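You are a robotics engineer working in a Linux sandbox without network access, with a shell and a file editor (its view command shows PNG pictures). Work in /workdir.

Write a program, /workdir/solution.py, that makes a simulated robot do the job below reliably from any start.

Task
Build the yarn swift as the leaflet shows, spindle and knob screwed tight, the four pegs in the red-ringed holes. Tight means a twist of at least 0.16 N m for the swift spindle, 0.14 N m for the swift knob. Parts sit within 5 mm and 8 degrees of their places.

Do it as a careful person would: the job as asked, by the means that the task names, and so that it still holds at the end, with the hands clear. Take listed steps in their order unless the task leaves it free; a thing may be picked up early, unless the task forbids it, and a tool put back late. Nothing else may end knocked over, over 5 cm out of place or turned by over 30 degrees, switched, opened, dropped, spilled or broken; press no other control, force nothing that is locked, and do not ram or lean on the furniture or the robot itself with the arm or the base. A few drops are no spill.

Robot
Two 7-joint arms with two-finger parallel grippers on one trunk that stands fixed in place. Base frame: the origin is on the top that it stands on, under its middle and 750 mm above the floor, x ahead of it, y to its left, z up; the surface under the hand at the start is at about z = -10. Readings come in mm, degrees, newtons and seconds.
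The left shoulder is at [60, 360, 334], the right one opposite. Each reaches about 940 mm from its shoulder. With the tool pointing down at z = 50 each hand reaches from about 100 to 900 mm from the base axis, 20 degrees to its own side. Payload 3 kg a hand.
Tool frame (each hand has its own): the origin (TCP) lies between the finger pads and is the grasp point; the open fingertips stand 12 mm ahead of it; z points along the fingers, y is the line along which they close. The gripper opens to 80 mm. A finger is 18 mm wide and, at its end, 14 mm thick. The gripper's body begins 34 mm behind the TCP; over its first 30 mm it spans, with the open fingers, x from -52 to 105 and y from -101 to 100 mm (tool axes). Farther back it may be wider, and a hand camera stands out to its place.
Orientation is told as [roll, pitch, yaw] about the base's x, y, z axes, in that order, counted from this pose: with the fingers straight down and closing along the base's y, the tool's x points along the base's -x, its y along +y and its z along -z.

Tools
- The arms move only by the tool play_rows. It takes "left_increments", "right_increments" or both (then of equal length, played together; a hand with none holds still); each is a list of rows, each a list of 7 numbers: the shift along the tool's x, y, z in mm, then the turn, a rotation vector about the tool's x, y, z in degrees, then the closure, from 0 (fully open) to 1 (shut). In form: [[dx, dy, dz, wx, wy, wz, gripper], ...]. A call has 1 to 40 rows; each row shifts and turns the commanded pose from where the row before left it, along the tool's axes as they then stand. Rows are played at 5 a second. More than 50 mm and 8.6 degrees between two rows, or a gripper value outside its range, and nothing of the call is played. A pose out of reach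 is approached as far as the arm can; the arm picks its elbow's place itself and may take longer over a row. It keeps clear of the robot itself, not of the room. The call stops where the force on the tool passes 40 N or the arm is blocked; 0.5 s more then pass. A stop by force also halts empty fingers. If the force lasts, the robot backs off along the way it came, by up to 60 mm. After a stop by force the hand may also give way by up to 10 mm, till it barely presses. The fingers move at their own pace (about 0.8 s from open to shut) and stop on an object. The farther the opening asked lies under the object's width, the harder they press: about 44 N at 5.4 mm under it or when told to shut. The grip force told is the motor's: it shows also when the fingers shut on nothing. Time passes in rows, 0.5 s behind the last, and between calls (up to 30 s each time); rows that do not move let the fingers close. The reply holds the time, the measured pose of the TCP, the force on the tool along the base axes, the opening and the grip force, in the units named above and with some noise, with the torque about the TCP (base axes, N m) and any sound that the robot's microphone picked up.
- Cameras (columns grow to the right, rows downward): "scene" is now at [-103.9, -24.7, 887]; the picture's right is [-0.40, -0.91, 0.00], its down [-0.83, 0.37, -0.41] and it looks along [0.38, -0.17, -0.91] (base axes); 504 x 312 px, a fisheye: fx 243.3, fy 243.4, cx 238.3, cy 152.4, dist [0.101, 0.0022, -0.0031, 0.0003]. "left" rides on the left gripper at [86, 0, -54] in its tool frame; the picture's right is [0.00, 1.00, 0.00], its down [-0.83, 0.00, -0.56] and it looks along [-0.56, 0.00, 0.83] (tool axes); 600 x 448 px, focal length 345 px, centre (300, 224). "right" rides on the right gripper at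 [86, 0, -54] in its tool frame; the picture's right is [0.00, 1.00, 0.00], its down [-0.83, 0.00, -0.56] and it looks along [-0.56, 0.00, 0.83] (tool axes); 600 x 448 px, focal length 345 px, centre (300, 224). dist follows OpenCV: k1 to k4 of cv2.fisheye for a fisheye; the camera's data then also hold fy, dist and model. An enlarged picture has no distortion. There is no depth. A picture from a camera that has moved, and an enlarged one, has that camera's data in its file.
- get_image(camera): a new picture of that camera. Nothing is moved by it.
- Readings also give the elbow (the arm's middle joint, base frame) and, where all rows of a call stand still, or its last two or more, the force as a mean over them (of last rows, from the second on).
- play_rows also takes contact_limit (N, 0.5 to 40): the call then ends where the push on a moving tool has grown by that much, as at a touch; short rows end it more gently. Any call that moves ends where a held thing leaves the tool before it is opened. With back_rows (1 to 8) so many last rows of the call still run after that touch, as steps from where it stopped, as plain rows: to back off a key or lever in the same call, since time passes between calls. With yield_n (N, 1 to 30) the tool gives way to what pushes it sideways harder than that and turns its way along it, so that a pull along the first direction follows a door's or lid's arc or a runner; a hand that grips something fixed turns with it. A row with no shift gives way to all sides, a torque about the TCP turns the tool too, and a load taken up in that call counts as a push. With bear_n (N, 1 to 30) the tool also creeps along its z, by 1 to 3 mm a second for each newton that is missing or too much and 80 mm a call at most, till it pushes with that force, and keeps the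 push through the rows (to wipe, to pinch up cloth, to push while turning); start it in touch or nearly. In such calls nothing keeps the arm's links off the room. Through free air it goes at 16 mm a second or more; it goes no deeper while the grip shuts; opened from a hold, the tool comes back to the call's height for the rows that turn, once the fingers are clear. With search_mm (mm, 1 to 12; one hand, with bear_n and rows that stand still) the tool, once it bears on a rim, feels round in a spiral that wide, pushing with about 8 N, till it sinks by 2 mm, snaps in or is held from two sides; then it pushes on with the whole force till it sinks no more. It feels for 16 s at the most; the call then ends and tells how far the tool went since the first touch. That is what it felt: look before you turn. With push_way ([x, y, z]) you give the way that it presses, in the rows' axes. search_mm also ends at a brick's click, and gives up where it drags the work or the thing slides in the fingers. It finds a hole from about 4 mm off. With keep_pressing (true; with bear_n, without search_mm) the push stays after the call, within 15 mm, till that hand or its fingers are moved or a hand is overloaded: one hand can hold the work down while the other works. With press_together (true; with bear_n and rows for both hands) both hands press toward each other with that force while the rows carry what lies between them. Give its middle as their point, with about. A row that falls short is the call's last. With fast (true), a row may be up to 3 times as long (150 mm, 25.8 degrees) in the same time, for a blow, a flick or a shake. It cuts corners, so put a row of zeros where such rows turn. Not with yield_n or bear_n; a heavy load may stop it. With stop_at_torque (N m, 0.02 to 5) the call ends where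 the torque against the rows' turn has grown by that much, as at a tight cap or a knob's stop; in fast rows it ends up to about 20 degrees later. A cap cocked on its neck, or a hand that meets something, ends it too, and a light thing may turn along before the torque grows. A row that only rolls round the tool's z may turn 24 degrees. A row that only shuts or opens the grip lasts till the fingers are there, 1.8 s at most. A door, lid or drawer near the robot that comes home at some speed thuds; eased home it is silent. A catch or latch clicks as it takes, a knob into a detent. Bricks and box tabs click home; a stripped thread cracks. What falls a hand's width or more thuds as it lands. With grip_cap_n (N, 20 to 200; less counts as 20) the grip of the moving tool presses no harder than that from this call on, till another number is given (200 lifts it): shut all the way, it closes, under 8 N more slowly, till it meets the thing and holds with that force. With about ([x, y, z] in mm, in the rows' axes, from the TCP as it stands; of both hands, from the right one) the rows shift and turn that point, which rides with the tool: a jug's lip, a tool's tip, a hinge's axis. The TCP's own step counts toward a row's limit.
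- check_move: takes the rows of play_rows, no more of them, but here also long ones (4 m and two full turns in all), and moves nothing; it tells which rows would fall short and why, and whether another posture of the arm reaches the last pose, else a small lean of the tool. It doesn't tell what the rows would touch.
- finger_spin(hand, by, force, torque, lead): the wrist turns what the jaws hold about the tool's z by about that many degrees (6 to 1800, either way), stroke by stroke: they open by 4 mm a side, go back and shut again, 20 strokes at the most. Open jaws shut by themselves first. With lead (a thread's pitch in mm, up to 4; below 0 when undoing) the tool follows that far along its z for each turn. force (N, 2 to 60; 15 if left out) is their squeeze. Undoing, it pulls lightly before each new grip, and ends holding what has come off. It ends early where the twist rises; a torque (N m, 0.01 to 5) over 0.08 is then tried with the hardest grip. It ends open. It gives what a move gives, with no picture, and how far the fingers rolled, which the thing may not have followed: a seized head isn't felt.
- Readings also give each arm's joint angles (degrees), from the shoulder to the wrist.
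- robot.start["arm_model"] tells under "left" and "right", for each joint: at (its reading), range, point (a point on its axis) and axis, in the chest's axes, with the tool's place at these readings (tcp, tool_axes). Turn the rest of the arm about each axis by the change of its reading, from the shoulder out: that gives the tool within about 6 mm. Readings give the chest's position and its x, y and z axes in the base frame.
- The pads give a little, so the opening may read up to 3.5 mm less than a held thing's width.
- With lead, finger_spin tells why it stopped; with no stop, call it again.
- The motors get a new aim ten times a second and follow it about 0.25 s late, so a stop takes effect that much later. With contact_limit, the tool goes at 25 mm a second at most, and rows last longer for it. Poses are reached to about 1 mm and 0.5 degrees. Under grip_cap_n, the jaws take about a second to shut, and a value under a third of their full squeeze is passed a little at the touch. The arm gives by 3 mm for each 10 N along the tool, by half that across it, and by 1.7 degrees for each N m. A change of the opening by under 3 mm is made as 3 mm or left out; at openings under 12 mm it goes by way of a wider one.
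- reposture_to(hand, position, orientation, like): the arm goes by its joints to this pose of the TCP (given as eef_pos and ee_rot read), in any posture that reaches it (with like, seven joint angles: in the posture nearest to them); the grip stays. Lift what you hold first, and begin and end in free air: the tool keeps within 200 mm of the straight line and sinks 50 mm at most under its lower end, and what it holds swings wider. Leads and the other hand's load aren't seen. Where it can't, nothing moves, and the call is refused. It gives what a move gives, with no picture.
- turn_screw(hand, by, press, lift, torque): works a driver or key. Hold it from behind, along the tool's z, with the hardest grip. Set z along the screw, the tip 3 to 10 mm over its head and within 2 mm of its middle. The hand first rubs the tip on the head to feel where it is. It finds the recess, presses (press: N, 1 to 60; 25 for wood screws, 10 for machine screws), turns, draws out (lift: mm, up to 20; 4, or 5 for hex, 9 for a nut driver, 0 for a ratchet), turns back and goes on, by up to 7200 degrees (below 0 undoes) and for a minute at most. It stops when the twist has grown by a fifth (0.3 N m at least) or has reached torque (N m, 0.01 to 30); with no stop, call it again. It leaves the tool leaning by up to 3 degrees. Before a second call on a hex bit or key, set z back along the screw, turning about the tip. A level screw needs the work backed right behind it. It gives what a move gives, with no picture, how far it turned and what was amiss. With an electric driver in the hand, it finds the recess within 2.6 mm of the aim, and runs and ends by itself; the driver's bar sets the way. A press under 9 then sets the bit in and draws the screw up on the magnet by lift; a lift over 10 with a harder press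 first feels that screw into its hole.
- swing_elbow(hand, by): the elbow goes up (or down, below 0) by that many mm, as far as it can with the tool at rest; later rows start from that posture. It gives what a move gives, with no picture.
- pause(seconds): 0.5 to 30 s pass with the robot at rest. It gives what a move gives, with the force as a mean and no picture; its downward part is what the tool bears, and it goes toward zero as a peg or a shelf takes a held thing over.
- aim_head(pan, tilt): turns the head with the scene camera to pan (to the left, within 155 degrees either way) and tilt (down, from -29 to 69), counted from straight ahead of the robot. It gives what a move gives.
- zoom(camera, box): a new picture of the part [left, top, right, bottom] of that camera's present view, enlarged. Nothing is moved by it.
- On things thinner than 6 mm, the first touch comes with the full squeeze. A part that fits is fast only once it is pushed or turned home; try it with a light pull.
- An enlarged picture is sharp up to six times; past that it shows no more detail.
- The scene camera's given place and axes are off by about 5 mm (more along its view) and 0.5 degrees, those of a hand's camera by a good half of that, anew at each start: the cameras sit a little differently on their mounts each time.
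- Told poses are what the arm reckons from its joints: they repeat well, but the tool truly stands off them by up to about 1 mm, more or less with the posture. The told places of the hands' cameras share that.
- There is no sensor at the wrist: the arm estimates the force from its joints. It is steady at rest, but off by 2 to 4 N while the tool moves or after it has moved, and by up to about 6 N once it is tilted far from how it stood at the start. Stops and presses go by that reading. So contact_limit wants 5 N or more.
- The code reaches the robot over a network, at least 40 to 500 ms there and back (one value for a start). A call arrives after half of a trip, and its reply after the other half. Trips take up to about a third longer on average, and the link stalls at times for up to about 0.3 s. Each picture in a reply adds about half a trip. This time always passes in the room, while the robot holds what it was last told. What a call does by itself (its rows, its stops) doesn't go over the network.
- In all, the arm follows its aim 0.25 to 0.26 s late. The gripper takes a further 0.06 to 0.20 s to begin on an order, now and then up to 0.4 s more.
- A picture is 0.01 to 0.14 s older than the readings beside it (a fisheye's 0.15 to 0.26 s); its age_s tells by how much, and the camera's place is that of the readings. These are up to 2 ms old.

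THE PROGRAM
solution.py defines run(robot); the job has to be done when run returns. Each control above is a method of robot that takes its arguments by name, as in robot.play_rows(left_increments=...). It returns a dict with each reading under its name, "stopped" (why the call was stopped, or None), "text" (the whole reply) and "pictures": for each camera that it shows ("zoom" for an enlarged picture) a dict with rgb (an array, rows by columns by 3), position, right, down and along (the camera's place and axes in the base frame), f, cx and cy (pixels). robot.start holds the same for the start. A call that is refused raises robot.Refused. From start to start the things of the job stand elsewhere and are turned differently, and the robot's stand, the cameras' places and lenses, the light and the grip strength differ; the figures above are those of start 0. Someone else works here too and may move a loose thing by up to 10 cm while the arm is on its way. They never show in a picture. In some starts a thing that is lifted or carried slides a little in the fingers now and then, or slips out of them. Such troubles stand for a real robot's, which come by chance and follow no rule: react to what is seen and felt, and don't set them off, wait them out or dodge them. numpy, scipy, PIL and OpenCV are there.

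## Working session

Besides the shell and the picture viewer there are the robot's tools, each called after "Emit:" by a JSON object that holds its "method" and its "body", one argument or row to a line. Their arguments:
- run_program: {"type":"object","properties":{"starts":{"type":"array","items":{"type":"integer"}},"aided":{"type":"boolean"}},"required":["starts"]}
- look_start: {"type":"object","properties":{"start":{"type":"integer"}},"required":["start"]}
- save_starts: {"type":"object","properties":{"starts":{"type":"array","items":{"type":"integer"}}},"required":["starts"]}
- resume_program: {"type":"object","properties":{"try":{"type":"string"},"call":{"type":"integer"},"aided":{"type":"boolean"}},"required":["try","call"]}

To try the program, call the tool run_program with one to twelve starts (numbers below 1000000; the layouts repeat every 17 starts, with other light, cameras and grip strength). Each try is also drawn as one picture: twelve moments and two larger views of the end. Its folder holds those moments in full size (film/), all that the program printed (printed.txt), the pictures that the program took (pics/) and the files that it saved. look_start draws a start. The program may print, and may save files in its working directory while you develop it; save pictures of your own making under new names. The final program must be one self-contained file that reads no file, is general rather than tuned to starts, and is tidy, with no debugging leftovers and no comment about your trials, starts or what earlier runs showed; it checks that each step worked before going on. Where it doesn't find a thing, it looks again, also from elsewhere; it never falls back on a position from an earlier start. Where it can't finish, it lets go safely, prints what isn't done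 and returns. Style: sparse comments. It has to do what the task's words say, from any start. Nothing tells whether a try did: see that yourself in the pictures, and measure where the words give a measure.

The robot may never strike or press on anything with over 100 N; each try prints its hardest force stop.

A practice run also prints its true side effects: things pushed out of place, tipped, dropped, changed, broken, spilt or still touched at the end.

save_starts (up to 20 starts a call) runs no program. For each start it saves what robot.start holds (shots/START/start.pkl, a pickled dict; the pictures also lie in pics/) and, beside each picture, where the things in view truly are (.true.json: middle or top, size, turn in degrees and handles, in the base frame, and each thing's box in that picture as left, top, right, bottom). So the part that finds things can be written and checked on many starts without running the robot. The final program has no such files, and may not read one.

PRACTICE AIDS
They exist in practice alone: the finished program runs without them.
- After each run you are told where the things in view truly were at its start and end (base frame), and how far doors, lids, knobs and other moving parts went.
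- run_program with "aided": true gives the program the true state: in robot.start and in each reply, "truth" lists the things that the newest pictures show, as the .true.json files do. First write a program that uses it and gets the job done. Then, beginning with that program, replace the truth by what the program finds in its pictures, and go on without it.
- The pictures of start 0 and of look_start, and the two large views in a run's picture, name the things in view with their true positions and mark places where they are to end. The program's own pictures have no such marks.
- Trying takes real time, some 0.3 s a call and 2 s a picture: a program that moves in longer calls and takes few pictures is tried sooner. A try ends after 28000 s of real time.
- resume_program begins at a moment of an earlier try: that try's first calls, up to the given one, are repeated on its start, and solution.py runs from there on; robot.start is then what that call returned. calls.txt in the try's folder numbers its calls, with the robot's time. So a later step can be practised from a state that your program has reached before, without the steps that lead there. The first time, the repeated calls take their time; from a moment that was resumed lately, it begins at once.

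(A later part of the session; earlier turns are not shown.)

```bash
cd /workdir; cp dev/solution_083.py solution.py; grep -v -E "close|  cal|track . .* True" runs/090*/log.txt | cut -c1-150
```

```text
  60 orient -8.1 1.024 [311.7  92.7  -8.1] [array([-1.1, -2.2, -0.6, -3.9,  2. ,  2.2]), array([ 2. ,  0.1, -1.9,  2.8,  0.4, -0.4])]
 114 take peg left cost 12 tilt 0 grip 0 skew 0 [  0.   0. 170.] [ 80.  12.   1. 114.  -0.  54. -69.]
 127  gap 13.3 of 13.3 31.7 [ 0.5 -0.5 -1.3]
 130  inspect peg 0.79 [-0.6 -0.1  0.4  0.2  0.9 -0. ]
 130 set_down left
 130 SETBACK no room to set the peg down
 132  inspect peg 0.80 [-0.4  0.1 -0.2 -0.1  0.1 -0. ]
 132 set_down left
 132 Traceback (most recent call last):
  File "<string>", line 79, in run
  File "solution.py", line 18, in _run
    job.set_down(arm,job.seat('peg')); break
    ~~~~~~~~~~~~^^^^^^^^^^^^^^^^^^^^^
  File "<string>", line 13, in g
  File "/workdir/src/p7_handling.py", line 304, in set_down
    for form, pose in self.resting_places(thing, solids):
                      ~~~~~~~~~~~~~~~~~~~^^^^^^^^^^^^^^^
  File "solution.py", line 17, in <lambda>
    Job.resting_places=lambda j,t,s:((f,p) for f,p in rp(t,s) if abs(lean(p)-90)<1)
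                                                      ~~^^^^^
  File "solution.py", line 17, in <lambda>
    Job.resting_places=lambda j,t,s:((f,p) for f,p in rp(t,s) if abs(lean(p)-90)<1)
                                                      ~~^^^^^
  File "solution.py", line 17, in <lambda>
    Job.resting_places=lambda j,t,s:((f,p) for f,p in rp(t,s) if abs(lean(p)-90)<1)
                                                      ~~^^^^^
  [Previous line repeated 990 more times]
RecursionError: maximum recursion depth exceeded
```

```bash
cd /workdir && ls && ls dev src && cmp solution.py dev/solution_083.py && echo same && wc -l solution.py src/* && diff -r src dev/src_083
```

```text
dev
pics
runs
shots
solution.py
src
start0
dev:
__pycache__
aid.py
bench.py
build.py
bundle.py
caltest.py
cling.py
close.py
drops.py
ed.py
env.py
fall.sh
falltest.py
findtest.py
foot.py
holds.py
io_.py
judge.py
kin.py
lib.py
lost.py
mont.py
overviews.pkl
plantest.py
probe.py
pz.py
rd.py
rep.sh
sh.py
shovetest.py
shovetest2.py
solution_046.py
solution_051.py
solution_052.py
solution_069.py
solution_077.py
solution_081.py
solution_082.py
solution_083.py
src_069
src_083
src_before_wrap
state228.py
stats.sh
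topview.py
trial.py
wide.py
zl.py

src:
p1_geometry.py
p2_shapes.py
p3_vision.py
p4_kinematics.py
p5_arm.py
p6_cell.py
p7_handling.py
p8_job.py
same
  2006 solution.py
   112 src/p1_geometry.py
   200 src/p2_shapes.py
   237 src/p3_vision.py
   153 src/p4_kinematics.py
   320 src/p5_arm.py
   280 src/p6_cell.py
   325 src/p7_handling.py
   426 src/p8_job.py
  4059 total
diff -r src/p7_handling.py dev/src_083/p7_handling.py
8,9c8
<                 (0, 52, 36, 0, (-90, -75, -60, 90, 75, 60)),
<                 *((0, height, width, 0, (-90, 90, 120, -60)) for height, width in ((80, 36), (101, 12), (7, 32)))],
---
>                 (0, 52, 36, 0, (-90, -75, -60, 90, 75, 60))],
23c22
< DETOUR, GRIP_CAP, PUSH_START = 120., 38., 24.
---
> DETOUR, GRIP_CAP = 120., 38.
133,138c132
<     def over_table(self, tool, room):
<         """A pose of the tool, raised if need be so that the fingertips have this room under them."""
<         return shift(0, 0, max(self.table + room + abs(tool[2, :3]) @ [9, 0, 12] - tool[2, 3], 0)) @ tool
< 
<     def descend(self, thing, option):
<         """Brings a hand down to a loose part, with an eye on it; returns the pose that it went to."""
---
>     def take(self, thing, option):
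141,142c135,137
<         def goal():
<             return self.over_table(grip.on(thing.pose), .7)
---
>         def grasp():
>             tool = grip.on(thing.pose)
>             return shift(0, 0, max(self.table + .7 + abs(tool[2, :3]) @ [9, 0, 12] - tool[2, 3], 0)) @ tool
147c142
<             arm.go(shift(offset) @ goal())
---
>             arm.go(shift(offset) @ grasp())
154,161c149,151
<             arm.trail.append(goal()[:3, 3] + offset)
<         arm.go(shift(path[-1]) @ goal(), exact=True)
<         arm.go(goal(), 8, exact=True)
<         return goal()
< 
<     def take(self, thing, option):
<         arm, grip = option.arm, option.grip
<         tool = self.descend(thing, option)
---
>             arm.trail.append(grasp()[:3, 3] + offset)
>         arm.go(shift(path[-1]) @ grasp(), exact=True)
>         arm.go(grasp(), 8, exact=True)
163c153
<         arm.hold = inv(tool) @ grip.on(thing.pose) @ arm.hold
---
>         arm.hold = inv(grasp()) @ grip.on(thing.pose) @ arm.hold
176,211d165
< 
<     def pushing(self, thing, push, solids):
<         """The best way to get the jaws down behind a part and to move them on by `push`."""
<         line = thing.middle - np.arange(0, 240, 2)[:, None] * unit(push)
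<         behind, best = line[np.argmax(solid_distance(line, thing.solids()) > PUSH_START)], Option()
<         ways = paths(behind, thing.heights.max() - self.table + 25, 170)
<         for (path, extra), tilt, turn, arm in itertools.product(ways, (0, 20, -20, 45, -45), (0, 90, -90), self.arms):
<             tool = self.over_table(shift(*behind[:2], self.table) @ spin(Z, heading(-push) + turn)
<                                    @ DOWN @ spin(Y, tilt), max(behind[2] - self.table - 4, 1))
<             extra += .3 * abs(tilt) + .2 * abs(turn)
<             if extra < best.cost:
<                 cost, q = arm.reach([shift(stop) @ tool for stop in (*path, 0 * Z, push)], 0, solids, best.cost - extra)
<                 grip = Grip(inv(thing.pose) @ tool, 0, 0, 0, 0)
<                 best = cheapest([best, Option(cost + extra, arm, grip, thing.pose, path, push, q)])
<         return best
< 
<     def shove(self, thing, seat):
<         """Pushes a hemmed-in part over the table with shut jaws, to where it can be taken."""
<         solids, best, span = self.solids([thing]), Option(), (thing.spine[-1] - thing.spine[0])[:2]
<         room = min(solid_distance(thing.spine, solids).min() - 2, .6 * thing.balls()[0, 3])
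<         for length, angle in itertools.product((50, 90, 140, 200, 280), range(0, 360, 90 if norm(span) > 40 else 30)):
<             push = spin(Z, heading(span) + angle)[:3, 0] * length
<             swept = thing.spine + np.linspace(0, push, 30)[:, None]
<             if length < best.cost and solid_distance(swept, solids).min() > room and self.on_table(swept[-1], 80).all():
<                 option = self.pushing(thing, push, solids)
<                 if option.cost + length < best.cost:
<                     thing.pose = shift(push - 12 * unit(push)) @ option.pose
<                     onward = self.pickup(thing, seat).cost / 4
<                     thing.pose = option.pose
<                     best = cheapest([best, option._replace(cost=option.cost + length + onward)])
<         if best.arm:
<             tool = self.descend(thing, best)
<             best.arm.trail.append(tool[:3, 3])
<             best.arm.move(shift(best.aside) @ tool, 3, contact_limit=12)
<             thing.pose = best.arm.tool @ inv(tool) @ thing.pose
<             self.forget(thing)
diff -r src/p8_job.py dev/src_083/p8_job.py
11c11
< FIRST_TURN, SCREW_GRIP, SEATED, PATIENCE = 240., 30., 2.5, 20
---
> FIRST_TURN, SCREW_GRIP, SEATED, PATIENCE = 240., 30., 2.5, 15
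182,185c182
<             if not thing.is_bar and abs(thing.pose[2, 2]) > .9:
<                 thing.pose = thing.pose @ spin(Z, 10)
<             if thing.misses > 3 and thing.form not in STANDS:
<                 self.shove(thing, self.seat(thing.kind))
---
>             thing.pose = thing.pose @ spin(Z, 0 if thing.is_bar else 10)
```

```bash
cd /workdir && cat dev/shovetest2.py && cat dev/build.py && cat dev/judge.py
```

```text
exec(open('/workdir/dev/trial.py').read())
SIDE=[0]
_reach=Arm.reach
def reach(self,path,gap,*a,**k):
    if gap==0 and SIDE[0] and abs(dot(unit(path[-1][:3,3]-path[-2][:3,3]),path[-1][:3,1]))<.5: return np.inf,None
    return _reach(self,path,gap,*a,**k)
Arm.reach=reach
def _run(robot):
    job=Job(robot)
    for arm in job.arms: arm.rise(max(340-arm.tool[2,3],0))
    job.orient(); job.recover(); job.survey(ORDER)
    pushing=job.pushing
    for _ in range(3):
        try:
            peg=job.loose('peg')[0]; arm=job.holder(peg); peg.socket=None
            rp=job.resting_places
            Job.resting_places=lambda j,t,s:((f,p) for f,p in rp(t,s) if abs(lean(p)-90)<1)
            job.set_down(arm,job.seat('peg')); break
        except Setback: job.recover(); job.survey(ORDER)
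    for kind,angle,length,SIDE[0] in (('spindle',0,140,1),('spindle',180,140,1),('spindle',0,90,0),('knob',None,90,0),('knob',None,90,1),('peg',0,90,1),('peg',180,90,0),('peg',90,50,0),('dark arm',0,50,0)):
        pick=lambda:max(job.loose(kind),key=lambda t:lean(t.pose))
        thing=pick(); span=(thing.spine[-1]-thing.spine[0])[:2]
        Job.pushing=lambda j,t,p,s: pushing(t,p,s) if abs(norm(p)-length)<1 and (angle is None or abs((heading(p)-heading(span)-angle+180)%360-180)<1) else Option()
        log('TEST',kind,angle,length,SIDE,'heading %.0f'%heading(span))
        try: job.shove(thing,job.seat(kind))
        except Setback: pass
        job.recover(); job.survey(ORDER); t=pick()
        log('RESULT',t.middle,'heading %.0f lean %.0f'%(heading(t.spine[-1]-t.spine[0]),lean(t.pose)))
import glob,re,sys
s=''.join(open(f).read().strip('\n')+'\n\n\n' for f in sorted(glob.glob('/workdir/src/p*.py'))).rstrip('\n')+'\n'
open(sys.argv[1] if sys.argv[1:] else '/workdir/solution.py','w').write(re.sub(r'\n{4,}','\n\n\n',s))
"""stdin lines: start  bar_z_at_start  foot(x y z)  dark(x y z turn)  pale(x y z turn)  4 x peg(x y z)  spindle(x y z)  knob(x y z)"""
import sys,numpy as np
for l in sys.stdin:
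    v=np.array(l.split(),float)
    if not len(v): continue
    st,b0,foot,dark,pale,pegs,sp,kn=v[0],v[1],v[2:5],v[5:9],v[9:13],v[13:25].reshape(4,3),v[25:28],v[28:31]
    s=np.linalg.norm(pegs[:,:2]-pegs[:,:2].mean(0),axis=1).mean()/140; z0=np.mean([b0-11*s,foot[2]-35*s])
    at=lambda h,r=0,a=0: np.array([foot[0]+r*s*np.cos(np.radians(a)),foot[1]+r*s*np.sin(np.radians(a)),z0+h*s])
    e=dict(spindle=sp-at(118.5),dark=dark[:3]-at(156.3),pale=pale[:3]-at(156.3),knob=kn-at(187.3))
    for k in range(4): e[f'peg{k}']=min((p-at(209.3,140,dark[3]+90*k) for p in pegs),key=np.linalg.norm)
    print(int(st),f's={s:.3f} cross {abs((dark[3]-pale[3])%180-90):.0f} deg off;',' '.join(f'{k} {np.linalg.norm(d):.1f}' for k,d in e.items()))
```

```bash
cd /workdir && cat src/p7_handling.py
```

```text
# ---------------------------------------------------------------- taking and carrying

# Where the jaws may take a part: offset along x, height, width between the pads, the hand's roll round x, its tilts.
GRIPS = {
    'spindle': [(0, 101, 12, 0, (0,)), (0, 42, 36, 0, (-90, -75, -105, -120)), (0, 30, 36, 0, (105, 120)),
                (0, 52, 36, 0, (-90, -75, -60, 90, 75, 60)),
                *((0, height, width, 0, (-90, 90, 120, -60)) for height, width in ((80, 36), (101, 12), (7, 32)))],
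    'washer': [(0, 9, 56, 0, (0, 12, -12))],
    'knob': [(0, 26, 32, 0, (0, 15, -15, 30)), (0, 23, 32, 0, (-47, -60, -90, 90, 120, 135, 165, -135)),
             (0, 18, 36, 90, (0,)), (0, 18, 36, -90, (0,)),
             *((0, 16, 40, roll, (-90, -60, -45)) for roll in (45, -45, 135, -135))],
    'peg': [(0, 89, 13, 0, (0, 15, -15, 30, -30, 45, -45)),
            *((0, height, 13, 0, (-90, 90, 120, 135, -60)) for height in (48, 38, 65, 88))],
}
GRIPS['dark arm'] = GRIPS['pale arm'] = [
    (36, 15, 30, 0, (0,)), (46, 15, 30, 0, (0, 15, -15, 30)), (-60, 11, 22, 90, (0, -15)),
    (-60, 11, 22, -90, (0, -15)), (46, 7, 30, 180, (0, 15)), (-60, 15, 30, 0, (0,))]
# How far over its seat a held part leaves that seat in the camera's sight.
SIGHT = {'spindle': 55, 'washer': 80, 'dark arm': 60, 'pale arm': 60, 'knob': 32, 'peg': 42}
SCREWED = ('spindle', 'knob')
DETOUR, GRIP_CAP, PUSH_START = 120., 38., 24.
Option = namedtuple('Option', 'cost arm grip pose path aside posture', defaults=[np.inf] + [None] * 6)


class Grip(namedtuple('Grip', 'pose width opening cost skew')):
    def on(self, pose):
        """The tool's pose for taking a part that lies in the given one."""
        tool = pose @ self.pose
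        return nudge(shift(tool[:3, 3]), [0, 0, 0, 0, 0, self.skew]) @ tool if self.skew else tool


def grips(thing, skew=0):
    """The grips on a part. With a skew, the closing jaws have to swing it into line."""
    s = thing.scale
    return [Grip(shift(x * s, 0, height * s) @ spin(X, roll) @ DOWN @ spin(Y, tilt), width * s,
                 min(width * s + (12 if thing.kind == 'peg' and rank else 22) + skew ** 2 / 80, 80),
                 4 * rank + .5 * abs((tilt + 45) % 90 - 45) + abs(skew), skew)
            for rank, (x, height, width, roll, tilts) in enumerate(GRIPS[thing.kind]) for tilt in tilts]


def alike(thing, pose):
    """The poses in which a part looks as it does in this one."""
    return [pose @ spin(Z, angle) for angle in range(0, 360, 180 if thing.is_bar else 30)]


def receiving(thing):
    """The grip with which a hand takes a part over from the other one."""
    return grips(thing)[-1 if thing.is_bar else 0]


def leaves_room(thing, grip):
    """Whether a part can be taken over from this grip."""
    giver, taker = (place_balls(g.pose, np.vstack([HAND_BALLS, finger_balls(g.opening)]))
                    for g in (grip, receiving(thing)))
    room = ball_distance(place_balls(np.array(alike(thing, np.eye(4))), taker), giver) - taker[:, 3]
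    return room.min(1).max() > 12


def facing(thing, pose, model):
    """The turn about its own z that leaves a part's pose as good as it is and makes it face as the model does."""
    angle = heading((inv(pose) @ model)[:3, 0])
    return spin(Z, 180 * round(angle / 180) if thing.is_bar else angle)


def paths(point, low, high):
    """Ways down to a point, as offsets from it, with their costs: straight, slanting in under a shoulder, or short."""
    out = outward(point)
    return [([high * Z, low * Z], 0), ([.6 * high * out + .75 * high * Z, low * Z], 8),
            ([.8 * high * out + (low + 15) * Z, low * Z], 16), ([(low + 25) * Z, low * Z], 24)]


class Handling(Cell):
    def approach(self, arm, grip, thing, poses, ways, solids, sidesteps=(0 * Z,)):
        """The best way for an arm to come down on a part in one of the poses, at first off by a sidestep."""
        best, room = Option(), np.minimum(thing.balls()[:, 3], solid_distance(thing.spine, solids))
        for (path, extra), pose, aside in itertools.product(ways, poses, sidesteps):
            tool, extra, aside = grip.on(pose), extra + grip.cost, pose[:3, :3] @ aside
            if extra >= best.cost or abs(tool[2, 1]) > .15 or lean(tool @ DOWN) > 54:
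                continue
            balls, stops = place_balls(pose, thing.balls()), [path[0] + aside, path[1] + aside, path[1]]
            swept = balls[:, :3] + np.linspace(stops[:2], stops[1:], 6).reshape(-1, 1, 3)
            if (solid_distance(swept, solids) > room).all():
                cost, q = arm.reach([shift(stop) @ tool for stop in stops] + [tool],
                                    grip.opening, solids, best.cost - extra)
                best = cheapest([best, Option(cost + extra, arm, grip, pose, path, aside, q)])
        return best

    def delivery(self, arm, grip, thing, seat):
        """The best way for an arm that has this grip on a part to bring it to its seat."""
        solids, extra = self.solids([thing] + self.every('spindle')), 0
        if thing.is_bar and grip.pose[0, 3] < 0:  # its middle hole is out of the camera's sight
            return Option()
        if thing.kind in SCREWED:
            axial = grips(thing)[0]
            extra = min(arm.reach([pose @ axial.pose], axial.opening, solids, rolling=True)[0]
                        for pose in alike(thing, seat)[::4])
            if extra == np.inf:
                return Option()
        ways = paths(seat[:3, 3], SIGHT[thing.kind], 100)
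        sidesteps = [75 * Y, -75 * Y] if thing.is_bar else [grip.pose[:3, 2] * [-60, -60, 0]]
        option = self.approach(arm, grip, thing, alike(thing, seat), ways, solids, sidesteps)
        return option._replace(cost=option.cost + 2 * extra)

    def pickup(self, thing, seat):
        """The best way to take a part, if possible such that the same hand can fit it."""
        best, top = Option(), thing.heights.max()
        relayed = {arm: min(self.delivery(arm.other, grips(thing)[0], thing, seat).cost, DETOUR) for arm in self.arms}
        skews = (0, 30, -30, 55, -55) if thing.form == 'peg' else (0,)
        for grip, arm in itertools.product([grip for skew in skews for grip in grips(thing, skew)], self.arms):
            if 2 * grip.cost < best.cost and not (grip.skew and best.cost < 2 * DETOUR):
                ways = paths(thing.spot, max(top - (thing.pose @ grip.pose)[2, 3], 6) + 21, 170)
                option = self.approach(arm, grip, thing, alike(thing, thing.pose), ways, self.solids([thing]))
                if option.cost < best.cost:
                    onward = self.delivery(arm, grip, thing, seat).cost
                    if onward > DETOUR:
                        onward = DETOUR + relayed[arm] + 40 * (not leaves_room(thing, grip))
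                    best = cheapest([best, option._replace(cost=option.cost + onward)])
        return best

    def close_on(self, arm, thing, grip):
        arm.shut(GRIP_CAP)
        if not -4 < arm.gap - grip.width < 2.5:
            arm.open(grip.opening)
            raise Setback(f'the jaws missed the {thing.kind}')
        arm.load, arm.hold, arm.grip = thing, inv(grip.pose), grip._replace(skew=0)

    def release(self, arm):
        arm.load = None
        arm.open(arm.grip.opening)

    def over_table(self, tool, room):
        """A pose of the tool, raised if need be so that the fingertips have this room under them."""
        return shift(0, 0, max(self.table + room + abs(tool[2, :3]) @ [9, 0, 12] - tool[2, 3], 0)) @ tool

    def descend(self, thing, option):
        """Brings a hand down to a loose part, with an eye on it; returns the pose that it went to."""
        _, arm, grip, thing.pose, path, _, posture = option

        def goal():
            return self.over_table(grip.on(thing.pose), .7)

        arm.open(grip.opening)
        arm.visit(posture)
        for offset in path:
            arm.go(shift(offset) @ goal())
            if arm.faces(thing.middle) and not self.track(arm, thing):
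                arm.barred.append(arm.tool)
                self.forget(thing)
                raise Setback(f'the {thing.kind} is not seen where it was')
            if not near(thing.pose, option.pose, 10, 8):
                raise Setback(f'the {thing.kind} has moved')
            arm.trail.append(goal()[:3, 3] + offset)
        arm.go(shift(path[-1]) @ goal(), exact=True)
        arm.go(goal(), 8, exact=True)
        return goal()

    def take(self, thing, option):
        arm, grip = option.arm, option.grip
        tool = self.descend(thing, option)
        self.close_on(arm, thing, grip)
        arm.hold = inv(tool) @ grip.on(thing.pose) @ arm.hold
        thing.socket = thing.pose if thing.form == 'peg in block' else None
        self.leave_stand(thing)
        if thing.is_bar:
            self.ease_out(arm, thing)
        arm.retreat()

    def ease_out(self, arm, bar):
        """Has a bar drawn away from the robot's base before it is lifted, since its end can catch there."""
        room = solid_distance(bar.spine, arm.keep_out)
        away = max(25 - room.min(), 0) * outward(bar.spine[room.argmin()])
        if away.any() and solid_distance(bar.spine + away, self.solids()).min() > 22:
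            arm.trail = [point + away for point in arm.trail + [arm.tool[:3, 3] + 3 * Z]]

    def pushing(self, thing, push, solids):
        """The best way to get the jaws down behind a part and to move them on by `push`."""
        line = thing.middle - np.arange(0, 240, 2)[:, None] * unit(push)
        behind, best = line[np.argmax(solid_distance(line, thing.solids()) > PUSH_START)], Option()
        ways = paths(behind, thing.heights.max() - self.table + 25, 170)
        for (path, extra), tilt, turn, arm in itertools.product(ways, (0, 20, -20, 45, -45), (0, 90, -90), self.arms):
            tool = self.over_table(shift(*behind[:2], self.table) @ spin(Z, heading(-push) + turn)
                                   @ DOWN @ spin(Y, tilt), max(behind[2] - self.table - 4, 1))
            extra += .3 * abs(tilt) + .2 * abs(turn)
            if extra < best.cost:
                cost, q = arm.reach([shift(stop) @ tool for stop in (*path, 0 * Z, push)], 0, solids, best.cost - extra)
                grip = Grip(inv(thing.pose) @ tool, 0, 0, 0, 0)
                best = cheapest([best, Option(cost + extra, arm, grip, thing.pose, path, push, q)])
        return best

    def shove(self, thing, seat):
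        """Pushes a hemmed-in part over the table with shut jaws, to where it can be taken."""
        solids, best, span = self.solids([thing]), Option(), (thing.spine[-1] - thing.spine[0])[:2]
        room = min(solid_distance(thing.spine, solids).min() - 2, .6 * thing.balls()[0, 3])
        for length, angle in itertools.product((50, 90, 140, 200, 280), range(0, 360, 90 if norm(span) > 40 else 30)):
            push = spin(Z, heading(span) + angle)[:3, 0] * length
            swept = thing.spine + np.linspace(0, push, 30)[:, None]
            if length < best.cost and solid_distance(swept, solids).min() > room and self.on_table(swept[-1], 80).all():
                option = self.pushing(thing, push, solids)
                if option.cost + length < best.cost:
                    thing.pose = shift(push - 12 * unit(push)) @ option.pose
                    onward = self.pickup(thing, seat).cost / 4
                    thing.pose = option.pose
                    best = cheapest([best, option._replace(cost=option.cost + length + onward)])
        if best.arm:
            tool = self.descend(thing, best)
            best.arm.trail.append(tool[:3, 3])
            best.arm.move(shift(best.aside) @ tool, 3, contact_limit=12)
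            thing.pose = best.arm.tool @ inv(tool) @ thing.pose
            self.forget(thing)

    def inspect(self, arm, viewer=None):
        """Sees how the part now sits between an arm's fingers; tells whether that is about as expected."""
        thing, tool, expected = arm.load, arm.tool, arm.hold
        if not arm.gripping:
            raise Setback(f'the {thing.kind} slipped out')
        thing.pose = tool @ expected
        spread = [2, 2, 2, 1, 2, 1] if viewer else [2, .3, 2, .5, 2, .5]

        def refit(guess, margin, starts=lambda view: [np.eye(4)]):
            view = (viewer or arm).look(guess.spine[:3 if thing.kind == 'peg' and not viewer else None], margin)
            return guess.moved(*fit(view, [guess], spread, 3, tool, starts=starts(view)))

        def slides(view):
            spots, centred = carry(tool, np.mgrid[-15:16:1.5, :1, -15:19:1.5].reshape(3, -1).T), shift(-tool[:3, 3])
            moves = [move @ centred for turns in np.arange(-62, 63, 2).reshape(7, -1)
                     for move in search(view, thing.moved(centred), turns, spots, 1.2, 2, tool[:3, 1])]
            return [np.eye(4)] + [move for move in moves if clears_hand(thing.moved(move))]

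        def clears_hand(guess):
            return solid_distance(carry(tool, [arm.mount[:3, 3], (0, 0, -55), (-34, 0, -66)]),
                                  guess.solids()).min() > 14

        found = refit(thing, 28)
        if found.score < .65:
            slid = refit(thing, 70, slides)
            if not near(slid.pose, found.pose, 1.5, 1.5):
                slid = refit(slid, 28)
                found = slid if slid.score > found.score + .06 and clears_hand(slid) else found
        if found.score < .3:
            raise Setback(f'the {thing.kind} is not seen in the hand')
        thing.pose, thing.score, arm.hold = found.pose, found.score, inv(tool) @ found.pose
        return near(inv(arm.hold), inv(expected), 8, 6)

    def confirm_hold(self, arm, viewer=None):
        if not self.inspect(arm, viewer):
            raise Setback(f'the {arm.load.kind} slid in the fingers')

    def hand_over(self, giver):
        """Passes a part to the other hand, which takes it by its top; tells whether there was room for that."""
        thing, taker, grip = giver.load, giver.other, receiving(giver.load)
        solids, back, best = self.solids(), shift(0, 0, -80), (np.inf, None, None)
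        spots = [(380, 0, 330), (330, 0, 420), (420, 80, 420)]
        for tilt, spot, turn in itertools.product((45, 20, 85), spots, range(0, 360, 90)):
            tool = shift(spot) @ spin(X, -tilt * giver.side) @ spin(Z, turn) @ DOWN
            _, toward, up = (tool @ giver.hold)[:3, 2]
            if up < -.2 or toward * taker.side < .2 or best[0] < 15:
                continue
            cost, q = giver.reach([tool @ back, tool], giver.grip.opening, solids)
            if cost < best[0]:
                q = giver.linkage.follow(q[None], tool)[0][0]
                body = giver.body(q)[:-len(thing.balls())]
                for pose in alike(thing, tool @ giver.hold):
                    more, posture = taker.reach([pose @ grip.pose @ back, pose @ grip.pose],
                                                grip.opening, solids, other=body)
                    best = cheapest([best, (cost + more, q, posture)])
        if best[0] == np.inf:
            return False
        giver.visit(best[1])
        taker.open(grip.opening)
        taker.travel(best[2])
        for distance in (45, 0):
            self.confirm_hold(giver, taker)
            taker.trail.append(taker.tool[:3, 3])
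            thing.pose = thing.pose @ facing(thing, thing.pose, taker.tool @ inv(grip.pose))
            taker.go(thing.pose @ grip.pose @ shift(0, 0, -distance), 12, exact=True)
        self.close_on(taker, thing, grip)
        self.release(giver)
        giver.move(giver.tool @ back)
        taker.trail = []
        giver.park()
        return True

    def resting_places(self, thing, solids):
        """The forms and poses in which a part can be left: in its block, or on the table where there is most room."""
        if thing.socket is not None:
            yield 'peg in block', thing.socket
        rests = [Thing(form, form, spin(rotvec(T)), self.scale) for form, T, _, _ in RESTS[thing.kind]
                 if form == thing.kind]
        rests = [shift(0, 0, -rest.heights.min()) @ spin(Z, turn) @ rest.pose for rest in rests
                 for turn in range(0, 360, 45 if thing.is_bar or lean(rest.pose) > 45 else 360)]
        spots = np.mgrid[160:561:40, -480:481:40, :1].reshape(3, -1).T + self.table * Z
        spots = spots[self.on_table(spots, 230 if thing.is_bar else 130)]
        away = norm(spots - self.built[0].spot, axis=1)
        room = np.minimum(solid_distance(spots + 20 * Z, solids), away - 190)
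        for spot, rest in itertools.product(spots[np.argsort(.1 * away - np.minimum(room, 100))], rests):
            if solid_distance(carry(shift(spot) @ rest, thing.balls()[:, :3]), solids).min() > 45:
                yield thing.kind, shift(spot) @ rest

    def set_down(self, arm, seat):
        """Puts the held part where it can be taken anew with a grip that suits its seat."""
        thing, grip, solids, options = arm.load, arm.grip._replace(pose=inv(arm.hold)), self.solids(), []
        for form, pose in self.resting_places(thing, solids):
            ways = paths(pose[:3, 3], 40, 170)[:None if form in STANDS else 1]
            option = self.approach(arm, grip, thing, alike(thing, pose), ways, solids)
            if option.arm:
                thing.pose = option.pose
                onward = min(self.pickup(thing, seat).cost, 500)
                options.append((option.cost + onward + 100 * (form not in STANDS), option, form))
            if len(options) == 14:
                break
        _, option, form = cheapest(options)
        if not option:
            raise Setback(f'no room to set the {thing.kind} down')
        thing.socket = None
        arm.visit(option.posture)
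        for offset in option.path:
            arm.go(shift(offset) @ option.pose @ grip.pose, exact=True)
            arm.trail.append(arm.tool[:3, 3])
        if arm.lower(shift(0, 0, -.5) @ option.pose @ grip.pose, 6) > 8 and form in STANDS:
            raise Setback('the peg did not go back into its block')
        self.release(arm)
        thing.form, thing.pose = form, option.pose
        arm.retreat()
```

```bash
cd /workdir && cat src/p8_job.py
```

```text
# ---------------------------------------------------------------- the job

ORDER = ['spindle', 'washer', 'dark arm', 'pale arm', 'knob'] + ['peg'] * 4
# Over the table: where a part's underside ends up, and where it begins to enter.
HEIGHTS = {'spindle': (56, 70), 'washer': (141.3, 181), 'dark arm': (145.3, 181), 'pale arm': (145.3, 181),
           'knob': (169.3, 181), 'peg': (151.3, 167.3)}
# The thread's pitch, its length, and the twist that is asked for.
THREADS = {'spindle': (1.5, 10, .16), 'knob': (1.25, 7.7, .14)}
FIRST_TURN, SCREW_GRIP, SEATED, PATIENCE = 240., 30., 2.5, 20


class Job(Handling):
    def __init__(self, robot):
        super().__init__(robot)
        self.cross, self.holes, self.threaded = 0., [0, 90, 180, 270], None

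    def loose(self, kind):
        return [thing for thing in self.every(kind) if thing not in self.built]

    def seat(self, kind, hole=None):
        """Where a part belongs, as the swift now stands."""
        middle = shift(self.built[0].at(0, 0, HEIGHTS[kind][0]))
        if kind == 'peg':
            return (middle @ spin(Z, self.cross + (self.holes[0] if hole is None else hole))
                    @ shift(Bar.RINGED * self.scale, 0, 0))
        return middle @ spin(Z, self.cross + 90 * (kind == 'pale arm'))

    def tell_bars_apart(self):
        bars = sorted(self.loose('dark arm') + self.loose('pale arm'), key=lambda bar: bar.paleness)
        if len(bars) == 2 and all(lean(bar.pose) < 10 for bar in bars):
            for bar, kind in zip(bars, ('dark arm', 'pale arm')):
                bar.kind = bar.form = kind

    def choose_cross(self):
        """Settles the arms' angle that leaves the most room later on; tells whether the knob stays in reach."""
        real, options = self.things, []
        parts = [thing for kind in ORDER[2:5] for thing in self.loose(kind)]
        pegs = sorted(self.loose('peg'), key=lambda peg: -solid_distance(peg.middle, FIXTURES[4:]))
        for self.cross in range(0, 180, 15):
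            self.things, cost, knob_free = list(real), 0, True
            for thing, hole in zip(parts + pegs, [0] * len(parts) + self.holes):
                if cost > cheapest(options)[0]:
                    break
                placed = Thing(thing.kind, thing.kind, self.seat(thing.kind, hole), thing.scale)
                effort = min(self.pickup(thing, placed.pose).cost, 60 if thing.kind == 'knob' else 400)
                cost += effort
                knob_free &= thing.kind != 'knob' or effort < 60
                self.things.remove(thing)
                if thing.is_bar:
                    cost += np.maximum(60 - solid_distance(placed.spine[[0, -1]], self.solids(parts + pegs)), 0).sum()
                self.things.append(placed)
            options.append((cost, self.cross, knob_free))
        self.things = real
        _, self.cross, knob_free = cheapest(options)
        return knob_free

    @property
    def hub(self):
        return shift(self.built[0].at(0, 0, 145))

    def tipped(self, angle, turn=0.):
        """The move by which the cross tips, within its play, toward the next peg's hole, and turns."""
        return nudge(self.hub @ spin(Z, self.cross + self.holes[0]), [0, 0, 0, 0, angle, turn])

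    def watch(self, arm, kind):
        """Brings the swift's place and its arms' angle up to date; returns the picture and a part's seat in it."""
        marks = [thing for thing in self.built if thing.kind == 'spindle' or thing.is_bar] or self.built
        seat, (tip, tips) = self.seat(kind), (1, (0, 3, -3)) if kind == 'peg' else (.05, (0,))
        view = arm.look(seat[:3, 3] + 16 * Z, {'spindle': 70, 'pale arm': 55}.get(kind, 40))
        sight = unit(seat[:3, 3] - view.eye)
        depth = 3 if sight[2] < -.5 or kind == 'peg' else .05  # a level view tells the stud's distance poorly
        for turns in ((0,), (0, 3, -3, 6, -6)):
            move, score = fit(view, marks, [depth, 3, .1, tip, tip, 3], 5, self.hub @ spin(Z, heading(sight)),
                              self.seen_solids(marks), [self.tipped(angle, turn) for angle in tips for turn in turns])
            if score > .6 or kind != 'peg':
                break
        if score < .35:
            self.find_swift(arm)
            raise Setback('the swift is not where it was')
        seen = move @ seat
        self.follow_swift(shift(*seen[:2, 3], 0) @ spin(Z, heading(move[:3, 0])) @ shift(*-seat[:2, 3], 0))
        return view, seen

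    def follow_swift(self, move):
        for thing in self.built:
            thing.pose = move @ thing.pose
        self.cross += heading(move[:3, 0])

    def find_swift(self, arm):
        """Looks from higher up where the foot stands and how far the arms have spun."""
        arm.retreat()
        foot, view, solids = self.built[0], arm.look(), self.seen_solids(self.built)
        found = self.find_foot(view, foot, 130, solids)
        if found:
            self.follow_swift(shift(*(found.spot - foot.spot)[:2], 0))
        bars = [thing for thing in self.built if thing.is_bar]
        if bars:
            starts = [nudge(self.hub, [0, 0, 0, 0, 0, angle]) for angle in range(-44, 45, 4)]
            move, score = fit(view, bars, [1, 1, 0, 0, 0, 3], 7, self.hub, solids, starts)
            if score > .3:
                self.follow_swift(move)

    def turn_cross(self, thing):
        """Spins the cross out of a part's way, with open jaws astride one arm; tells whether that was of use."""
        cross = [part for part in self.built if part.is_bar or part.kind == 'peg']
        solids, above, best = self.solids(self.built), shift(0, 0, 120), (2 * DETOUR, None)

        def astride(hole, roll):
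            return self.seat('peg', hole) @ shift(0, 0, 12) @ spin(Z, roll) @ DOWN

        for angle in range(-90, 91, 15) if cross else ():
            turns = np.array([nudge(self.hub, [0, 0, 0, 0, 0, part]) for part in np.linspace(0, angle, 31)])
            if min(solid_distance(carry(turns, part.spine), solids).min() for part in cross) < 30:
                continue
            self.follow_swift(turns[-1])
            effort = self.pickup(thing, self.seat(thing.kind)).cost + .1 * abs(angle)
            self.follow_swift(inv(turns[-1]))
            for arm, *hold in itertools.product(self.arms, self.holes if len(cross) > 1 else (0, 180), (0, 180)):
                if effort < best[0]:
                    sweep = turns[::10] @ astride(*hold)
                    cost, q = arm.reach([above @ sweep[0], *sweep, above @ sweep[-1]], 48, solids)
                    best = cheapest([best, (effort + cost, arm, q, hold, turns)])
        if not best[1]:
            return False
        _, arm, posture, hold, turns = best
        arm.open(48)
        arm.visit(posture)
        self.find_swift(arm)
        arm.go(above @ astride(*hold))
        arm.trail.append(arm.tool[:3, 3])
        arm.go(astride(*hold), 8)
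        start = arm.tool
        arm.trace(turns @ start, contact_limit=12)
        arm.trail = [arm.tool[:3, 3] + above[:3, 3]]
        self.follow_swift(nudge(self.hub, [0, 0, 0, 0, 0, rotvec(arm.tool @ inv(start))[2]]))
        self.find_swift(arm)
        return True

    def measure(self, view, seat, thing, heights=(0, 4, 8, 12)):
        """How far a part stands proud of its seat; infinite if it is not seen there."""
        tip, turn = 3 if thing.kind == 'peg' else 1 if thing.is_bar else .3, 2 * thing.is_bar
        guess = Thing(thing.kind, thing.kind, seat, self.scale)
        move, thing.score = fit(view, [guess], [.4, .4, 3, tip, tip, turn], 3, shift(guess.at(0, 0, 12)),
                                self.seen_solids([thing]), [shift(0, 0, height) for height in heights])
        if thing.score < .3:
            return np.inf
        thing.pose = move @ seat
        return thing.spot[2] - seat[2, 3]

    def bring(self, thing):
        """Gets a part into a hand that can fit it; returns the way to its seat."""
        passed = False
        for _ in range(5):
            seat = self.seat(thing.kind)
            arm = self.holder(thing)
            option = self.delivery(arm, arm.grip._replace(pose=inv(arm.hold)), thing, seat)
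            if option.cost < DETOUR:
                return option
            worthwhile = (self.delivery(arm.other, grips(thing)[0], thing, seat).cost < DETOUR
                          or lean(arm.hold @ DOWN) > 55)
            passed = worthwhile and not passed and self.hand_over(arm)
            if not passed:
                self.set_down(arm, seat)
        raise Setback(f'the {thing.kind} cannot be brought to its place')

    def holder(self, thing):
        """Has a part taken, unless it is held already, and looked at; returns that arm."""
        arm = next((arm for arm in self.arms if arm.load is thing), None) or self.fetch(thing)
        self.inspect(arm)
        return arm

    def fetch(self, thing):
        thing.misses += 1
        if thing.misses > 5:
            self.forget(thing)
            self.mirages.append(thing)
            raise Setback(f'the {thing.kind} cannot be taken')
        option = self.pickup(thing, self.seat(thing.kind))
        if option.cost > 2 * DETOUR and self.turn_cross(thing) or not option.arm:
            if not thing.is_bar and abs(thing.pose[2, 2]) > .9:
                thing.pose = thing.pose @ spin(Z, 10)
            if thing.misses > 3 and thing.form not in STANDS:
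                self.shove(thing, self.seat(thing.kind))
            raise Setback(f'the {thing.kind} cannot be reached')
        self.take(thing, option)
        thing.misses = 0
        return option.arm

    def carrying(self, arm, offset):
        """The tool's pose that puts the held part at an offset from its seat."""
        seat = self.seat(arm.load.kind)
        return shift(offset) @ seat @ facing(arm.load, seat, arm.tool @ arm.hold) @ inv(arm.hold)

    def insert(self, thing, option):
        """Lines the held part up by sight and lowers it till it sits, or till its thread is about to take."""
        arm, kind = option.arm, thing.kind
        arm.visit(option.posture)
        for last, offset in enumerate(option.path):
            arm.go(self.carrying(arm, offset + option.aside))
            arm.trail.append(self.carrying(arm, offset)[:3, 3])
            self.confirm_hold(arm)
            if last or arm.faces(option.pose[:3, 3]):
                view, seat = self.watch(arm, kind)
        if kind == 'peg':
            holes = carry(seat, np.array([(x - Bar.RINGED, 0, 16) for x in Bar.HOLES]) * self.scale)
            if Bar.HOLES[np.argmax([redness(view, hole, self.scale) for hole in holes])] != Bar.RINGED:
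                raise Setback('the hole under the peg has no red ring')
        gap = np.diff(HEIGHTS[kind])[0] * self.scale
        if kind in SCREWED:
            arm.go(self.carrying(arm, (gap + 20) * Z))
            arm.turn_about(self.seat(kind)[:3, 3], -max(self.first_turn(arm) - arm.roll_left, 0))
        rest, beyond = (THREADS[kind][1] * self.scale, 2.5) if kind in SCREWED else (1., 1.)
        for aside in np.vstack([0 * Z, 0 * Z, circle(1.3, 0, 1)[::2, :3], circle(2.6, 0, 2)[:, :3]]):
            above = self.carrying(arm, aside + (gap + 6) * Z)
            arm.go(above, exact=True)
            short = arm.lower(self.carrying(arm, aside + (rest - beyond) * Z), 7)
            # A part that seems to stay short has gone in all the same if it withstands a light pull.
            entered = short < beyond + 2 or arm.move(above, 2, contact_limit=10)
            if entered and arm.gripping:
                return
            self.confirm_hold(arm)
        arm.barred.append(arm.tool)
        raise Setback(f'the {kind} did not go in')

    @staticmethod
    def first_turn(arm):
        return FIRST_TURN if lean(arm.hold @ DOWN) < 4 else 0

    def press_home(self, arm, thing):
        """Lets go of an inserted part and sees that it is seated; pushes it harder if not."""
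        for force in (15, 20, 25):
            if thing.kind == 'peg':
                arm.move(self.tipped(4) @ self.carrying(arm, -(5 + .3 * force) * Z), 1.5, contact_limit=force)
                arm.move(self.carrying(arm, -Z), 2, contact_limit=12)
            elif force > 15:
                arm.lower(self.carrying(arm, -2 * Z), force / 2)
            held = thing.pose
            if self.let_go(arm, thing) < SEATED + .1 * (force - 20):
                return
            self.close_on(arm, thing, arm.grip)
            arm.hold = inv(arm.tool) @ shift(0, 0, thing.spot[2] - held[2, 3]) @ held
        raise Setback(f'the {thing.kind} did not go home')

    def let_go(self, arm, thing):
        """Frees an inserted part from the jaws; tells how far it stands proud."""
        self.release(arm)
        for angle in (26, 30, 34, None):
            if thing.kind != 'peg' or not self.clings(arm, thing):
                break
            if not angle:
                self.close_on(arm, thing, arm.grip)
                raise Setback('the peg clings to a finger')
            self.rock(arm, thing, angle)
        try:
            view, seat = self.watch(arm, thing.kind)
        finally:
            thing.pose = self.seat(thing.kind)
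        return self.measure(view, seat, thing)

    @staticmethod
    def clings(arm, peg):
        """Whether a peg has gone along with one of the opened fingers."""
        tool, play = arm.tool, (arm.gap - arm.grip.width) / 2
        move, score = fit(arm.look(tool[:3, 3], 28), [peg], [1, 3, 2, 3, 1, .1], 3, tool,
                          starts=[shift(aside * tool[:3, 1]) for aside in np.linspace(-play, play, 7)])
        return score > .3 and abs((inv(tool) @ move @ tool)[1, 3]) > play - 2.5

    def rock(self, arm, peg, angle):
        """Pries a seated peg off the pads. Rocking about the line to the hub twists it and does not push the foot."""
        start, line, solids = arm.tool, self.seat('peg')[:3, 0], self.solids([peg])
        arm.open(arm.grip.width + 5)
        for way in (angle, -angle):
            sweep = [nudge(shift(start[:3, 3]), [0, 0, 0, *(part * line)]) @ start for part in np.linspace(0, way, 12)]
            balls = place_balls(np.array(sweep), HAND_BALLS)
            free = np.cumprod((solid_distance(balls[..., :3], solids) - balls[..., 3]).min(1) > 8).sum()
            if free:
                arm.trace(sweep[:free] + [sweep[free - 1]] * 8, contact_limit=15)
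                arm.move(start)
        arm.open(arm.grip.opening)

    def start_thread(self, arm, thing):
        turn = self.first_turn(arm)
        arm.turn_about(self.seat(thing.kind)[:3, 3], turn, THREADS[thing.kind][0] * turn / 360)
        self.release(arm)
        self.threaded = thing

    def screw(self, thing):
        """Turns a part down its thread, until the fingers slip on it with more than the twist asked for."""
        kind, s, seat = thing.kind, self.scale, self.seat(thing.kind)
        pitch, length, wanted = THREADS[kind]
        height, width = (125 * s - 33, 36 * s) if kind == 'spindle' else (26 * s, 32 * s)
        arm, proud = self.hover(thing, seat), thing.spot[2] - seat[2, 3]
        for _ in range(16):
            arm.open(width + 20)
            arm.wind(STROKE[arm.side][0])
            proud = self.measure(arm.look(thing.spine, 32), seat, thing, (proud - 3, proud, proud + 3))
            if proud > length * s + 4:
                self.threaded = None
                raise Setback(f'the {kind} has come off its thread')
            arm.go(frame(seat[:3, 3] + (proud + height + 3) * Z, -Z, arm.tool[:3, 0]), 8, exact=True)
            arm.move(shift(0, 0, -3) @ arm.tool, 1.5, contact_limit=6)
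            arm.shut(SCREW_GRIP)
            stroke = arm.roll_left - (160 if proud < .4 else 0)
            stiff = arm.roll(stroke, np.clip(proud, 0, pitch * stroke / 360), stop_at_torque=.45)
            twist = self.twist(arm, wanted + .04) if stiff or proud < 1.2 else 0
            if twist > wanted:
                if proud < SEATED:
                    print(f'The {kind} is tight: it withstands {twist:.2f} N m.')
                    self.threaded = None
                    return
                arm.shut(SCREW_GRIP)
                arm.wind(STROKE[arm.side][0])
        raise Setback(f'the {kind} did not get tight')

    def hover(self, thing, seat):
        """An empty hand that points straight down on a part on its thread."""
        for arm in self.arms:
            if arm.trail and lean(arm.tool @ DOWN) < 4:
                return arm
        option = cheapest(self.delivery(arm, grips(thing)[0], thing, seat) for arm in self.arms)
        if not option.arm:
            raise Setback(f'the {thing.kind} cannot be reached')
        option.arm.visit(option.posture)
        option.arm.open(60)
        for offset in option.path:
            option.arm.go(shift(offset + 10 * Z) @ option.pose @ option.grip.pose)
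            option.arm.trail.append(option.arm.tool[:3, 3])
        return option.arm

    def twist(self, arm, wanted):
        """The twist that the gripped part withstands, read as the drop in torque when the jaws let go."""
        drops, opening = [0], arm.gap + 20
        while max(drops) < wanted and len(drops) <= (3 if max(drops) < .07 else 12):
            if arm.roll_left < 30:
                arm.open(opening)
                arm.wind(STROKE[arm.side][0])
            arm.shut(SCREW_GRIP)
            arm.roll(20, stop_at_torque=.5)
            for _ in range(3):
                arm.roll(.12)
            loaded = arm.reading('torque')[2]
            arm.open(opening)
            drops.append(loaded - arm.reading('torque')[2])
        return max(drops)

    def add(self, kind):
        if not self.loose(kind):
            self.mirages = []
            raise Setback(f'the {kind} was not found')
        if kind == 'dark arm' and not any(arm.load for arm in self.arms):
            self.tell_bars_apart()
            if not self.choose_cross():
                self.set_down(self.holder(self.loose('knob')[0]), self.seat('knob'))
                self.choose_cross()
        for arm in self.arms:
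            if arm.load and (arm.load.kind != kind or self.setbacks % 3 == 2):
                self.set_down(arm, self.seat(arm.load.kind))
        thing = self.threaded or next((arm.load for arm in self.arms if arm.load), None) or min(
            self.loose(kind), key=lambda thing: self.pickup(thing, self.seat(kind)).cost + 30 * thing.misses)
        if not self.threaded:
            option = self.bring(thing)
            self.insert(thing, option)
            (self.start_thread if kind in SCREWED else self.press_home)(option.arm, thing)
        if self.threaded:
            self.screw(thing)
        thing.pose = self.seat(kind)
        self.built.append(thing)
        if kind == 'peg':
            self.holes.pop(0)

    def recover(self):
        """Lets go of what is no longer held and backs out."""
        for arm in self.arms:
            if arm.load:
                arm.play([[0] * 6] * 4)
                if not arm.gripping:
                    print(f'The {arm.load.kind} has left the {arm.name} hand.')
                    self.forget(arm.load)
                    arm.load = None
            if not arm.load and arm.closure == 1:
                arm.open(arm.gap + 20)
            arm.retreat()

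    def build(self):
        for arm in self.arms:
            arm.rise(max(340 - arm.tool[2, 3], 0))
        while len(self.built) <= len(ORDER):
            try:
                if not self.built:
                    self.orient()
                self.survey(ORDER)
                self.add(ORDER[len(self.built) - 1])
                self.setbacks = 0
            except Setback as reason:
                self.setbacks += 1
                if self.setbacks > PATIENCE:
                    raise
                print(f'Trying again: {reason}.')
            finally:
                self.recover()

    def withdraw(self):
        """Puts down what is still held and takes the hands out of the way."""
        for arm in self.arms:
            with suppress(Setback):
                if arm.load:
                    self.set_down(arm, self.seat(arm.load.kind))
            if arm.load:
                arm.trail.append(arm.tool[:3, 3])
                arm.lower(shift(0, 0, self.table - arm.tool[2, 3]) @ arm.tool, 6)
                self.release(arm)
                arm.retreat()
        with suppress(Setback):
            self.park()


def run(robot):
    job = Job(robot)
    try:
        job.build()
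        print('The swift is built.')
    except (Setback, robot.Refused) as reason:
        print(f'Stopped: {reason}. Not fitted: {", ".join(ORDER[max(len(job.built) - 1, 0):])}.')
    job.withdraw()
```

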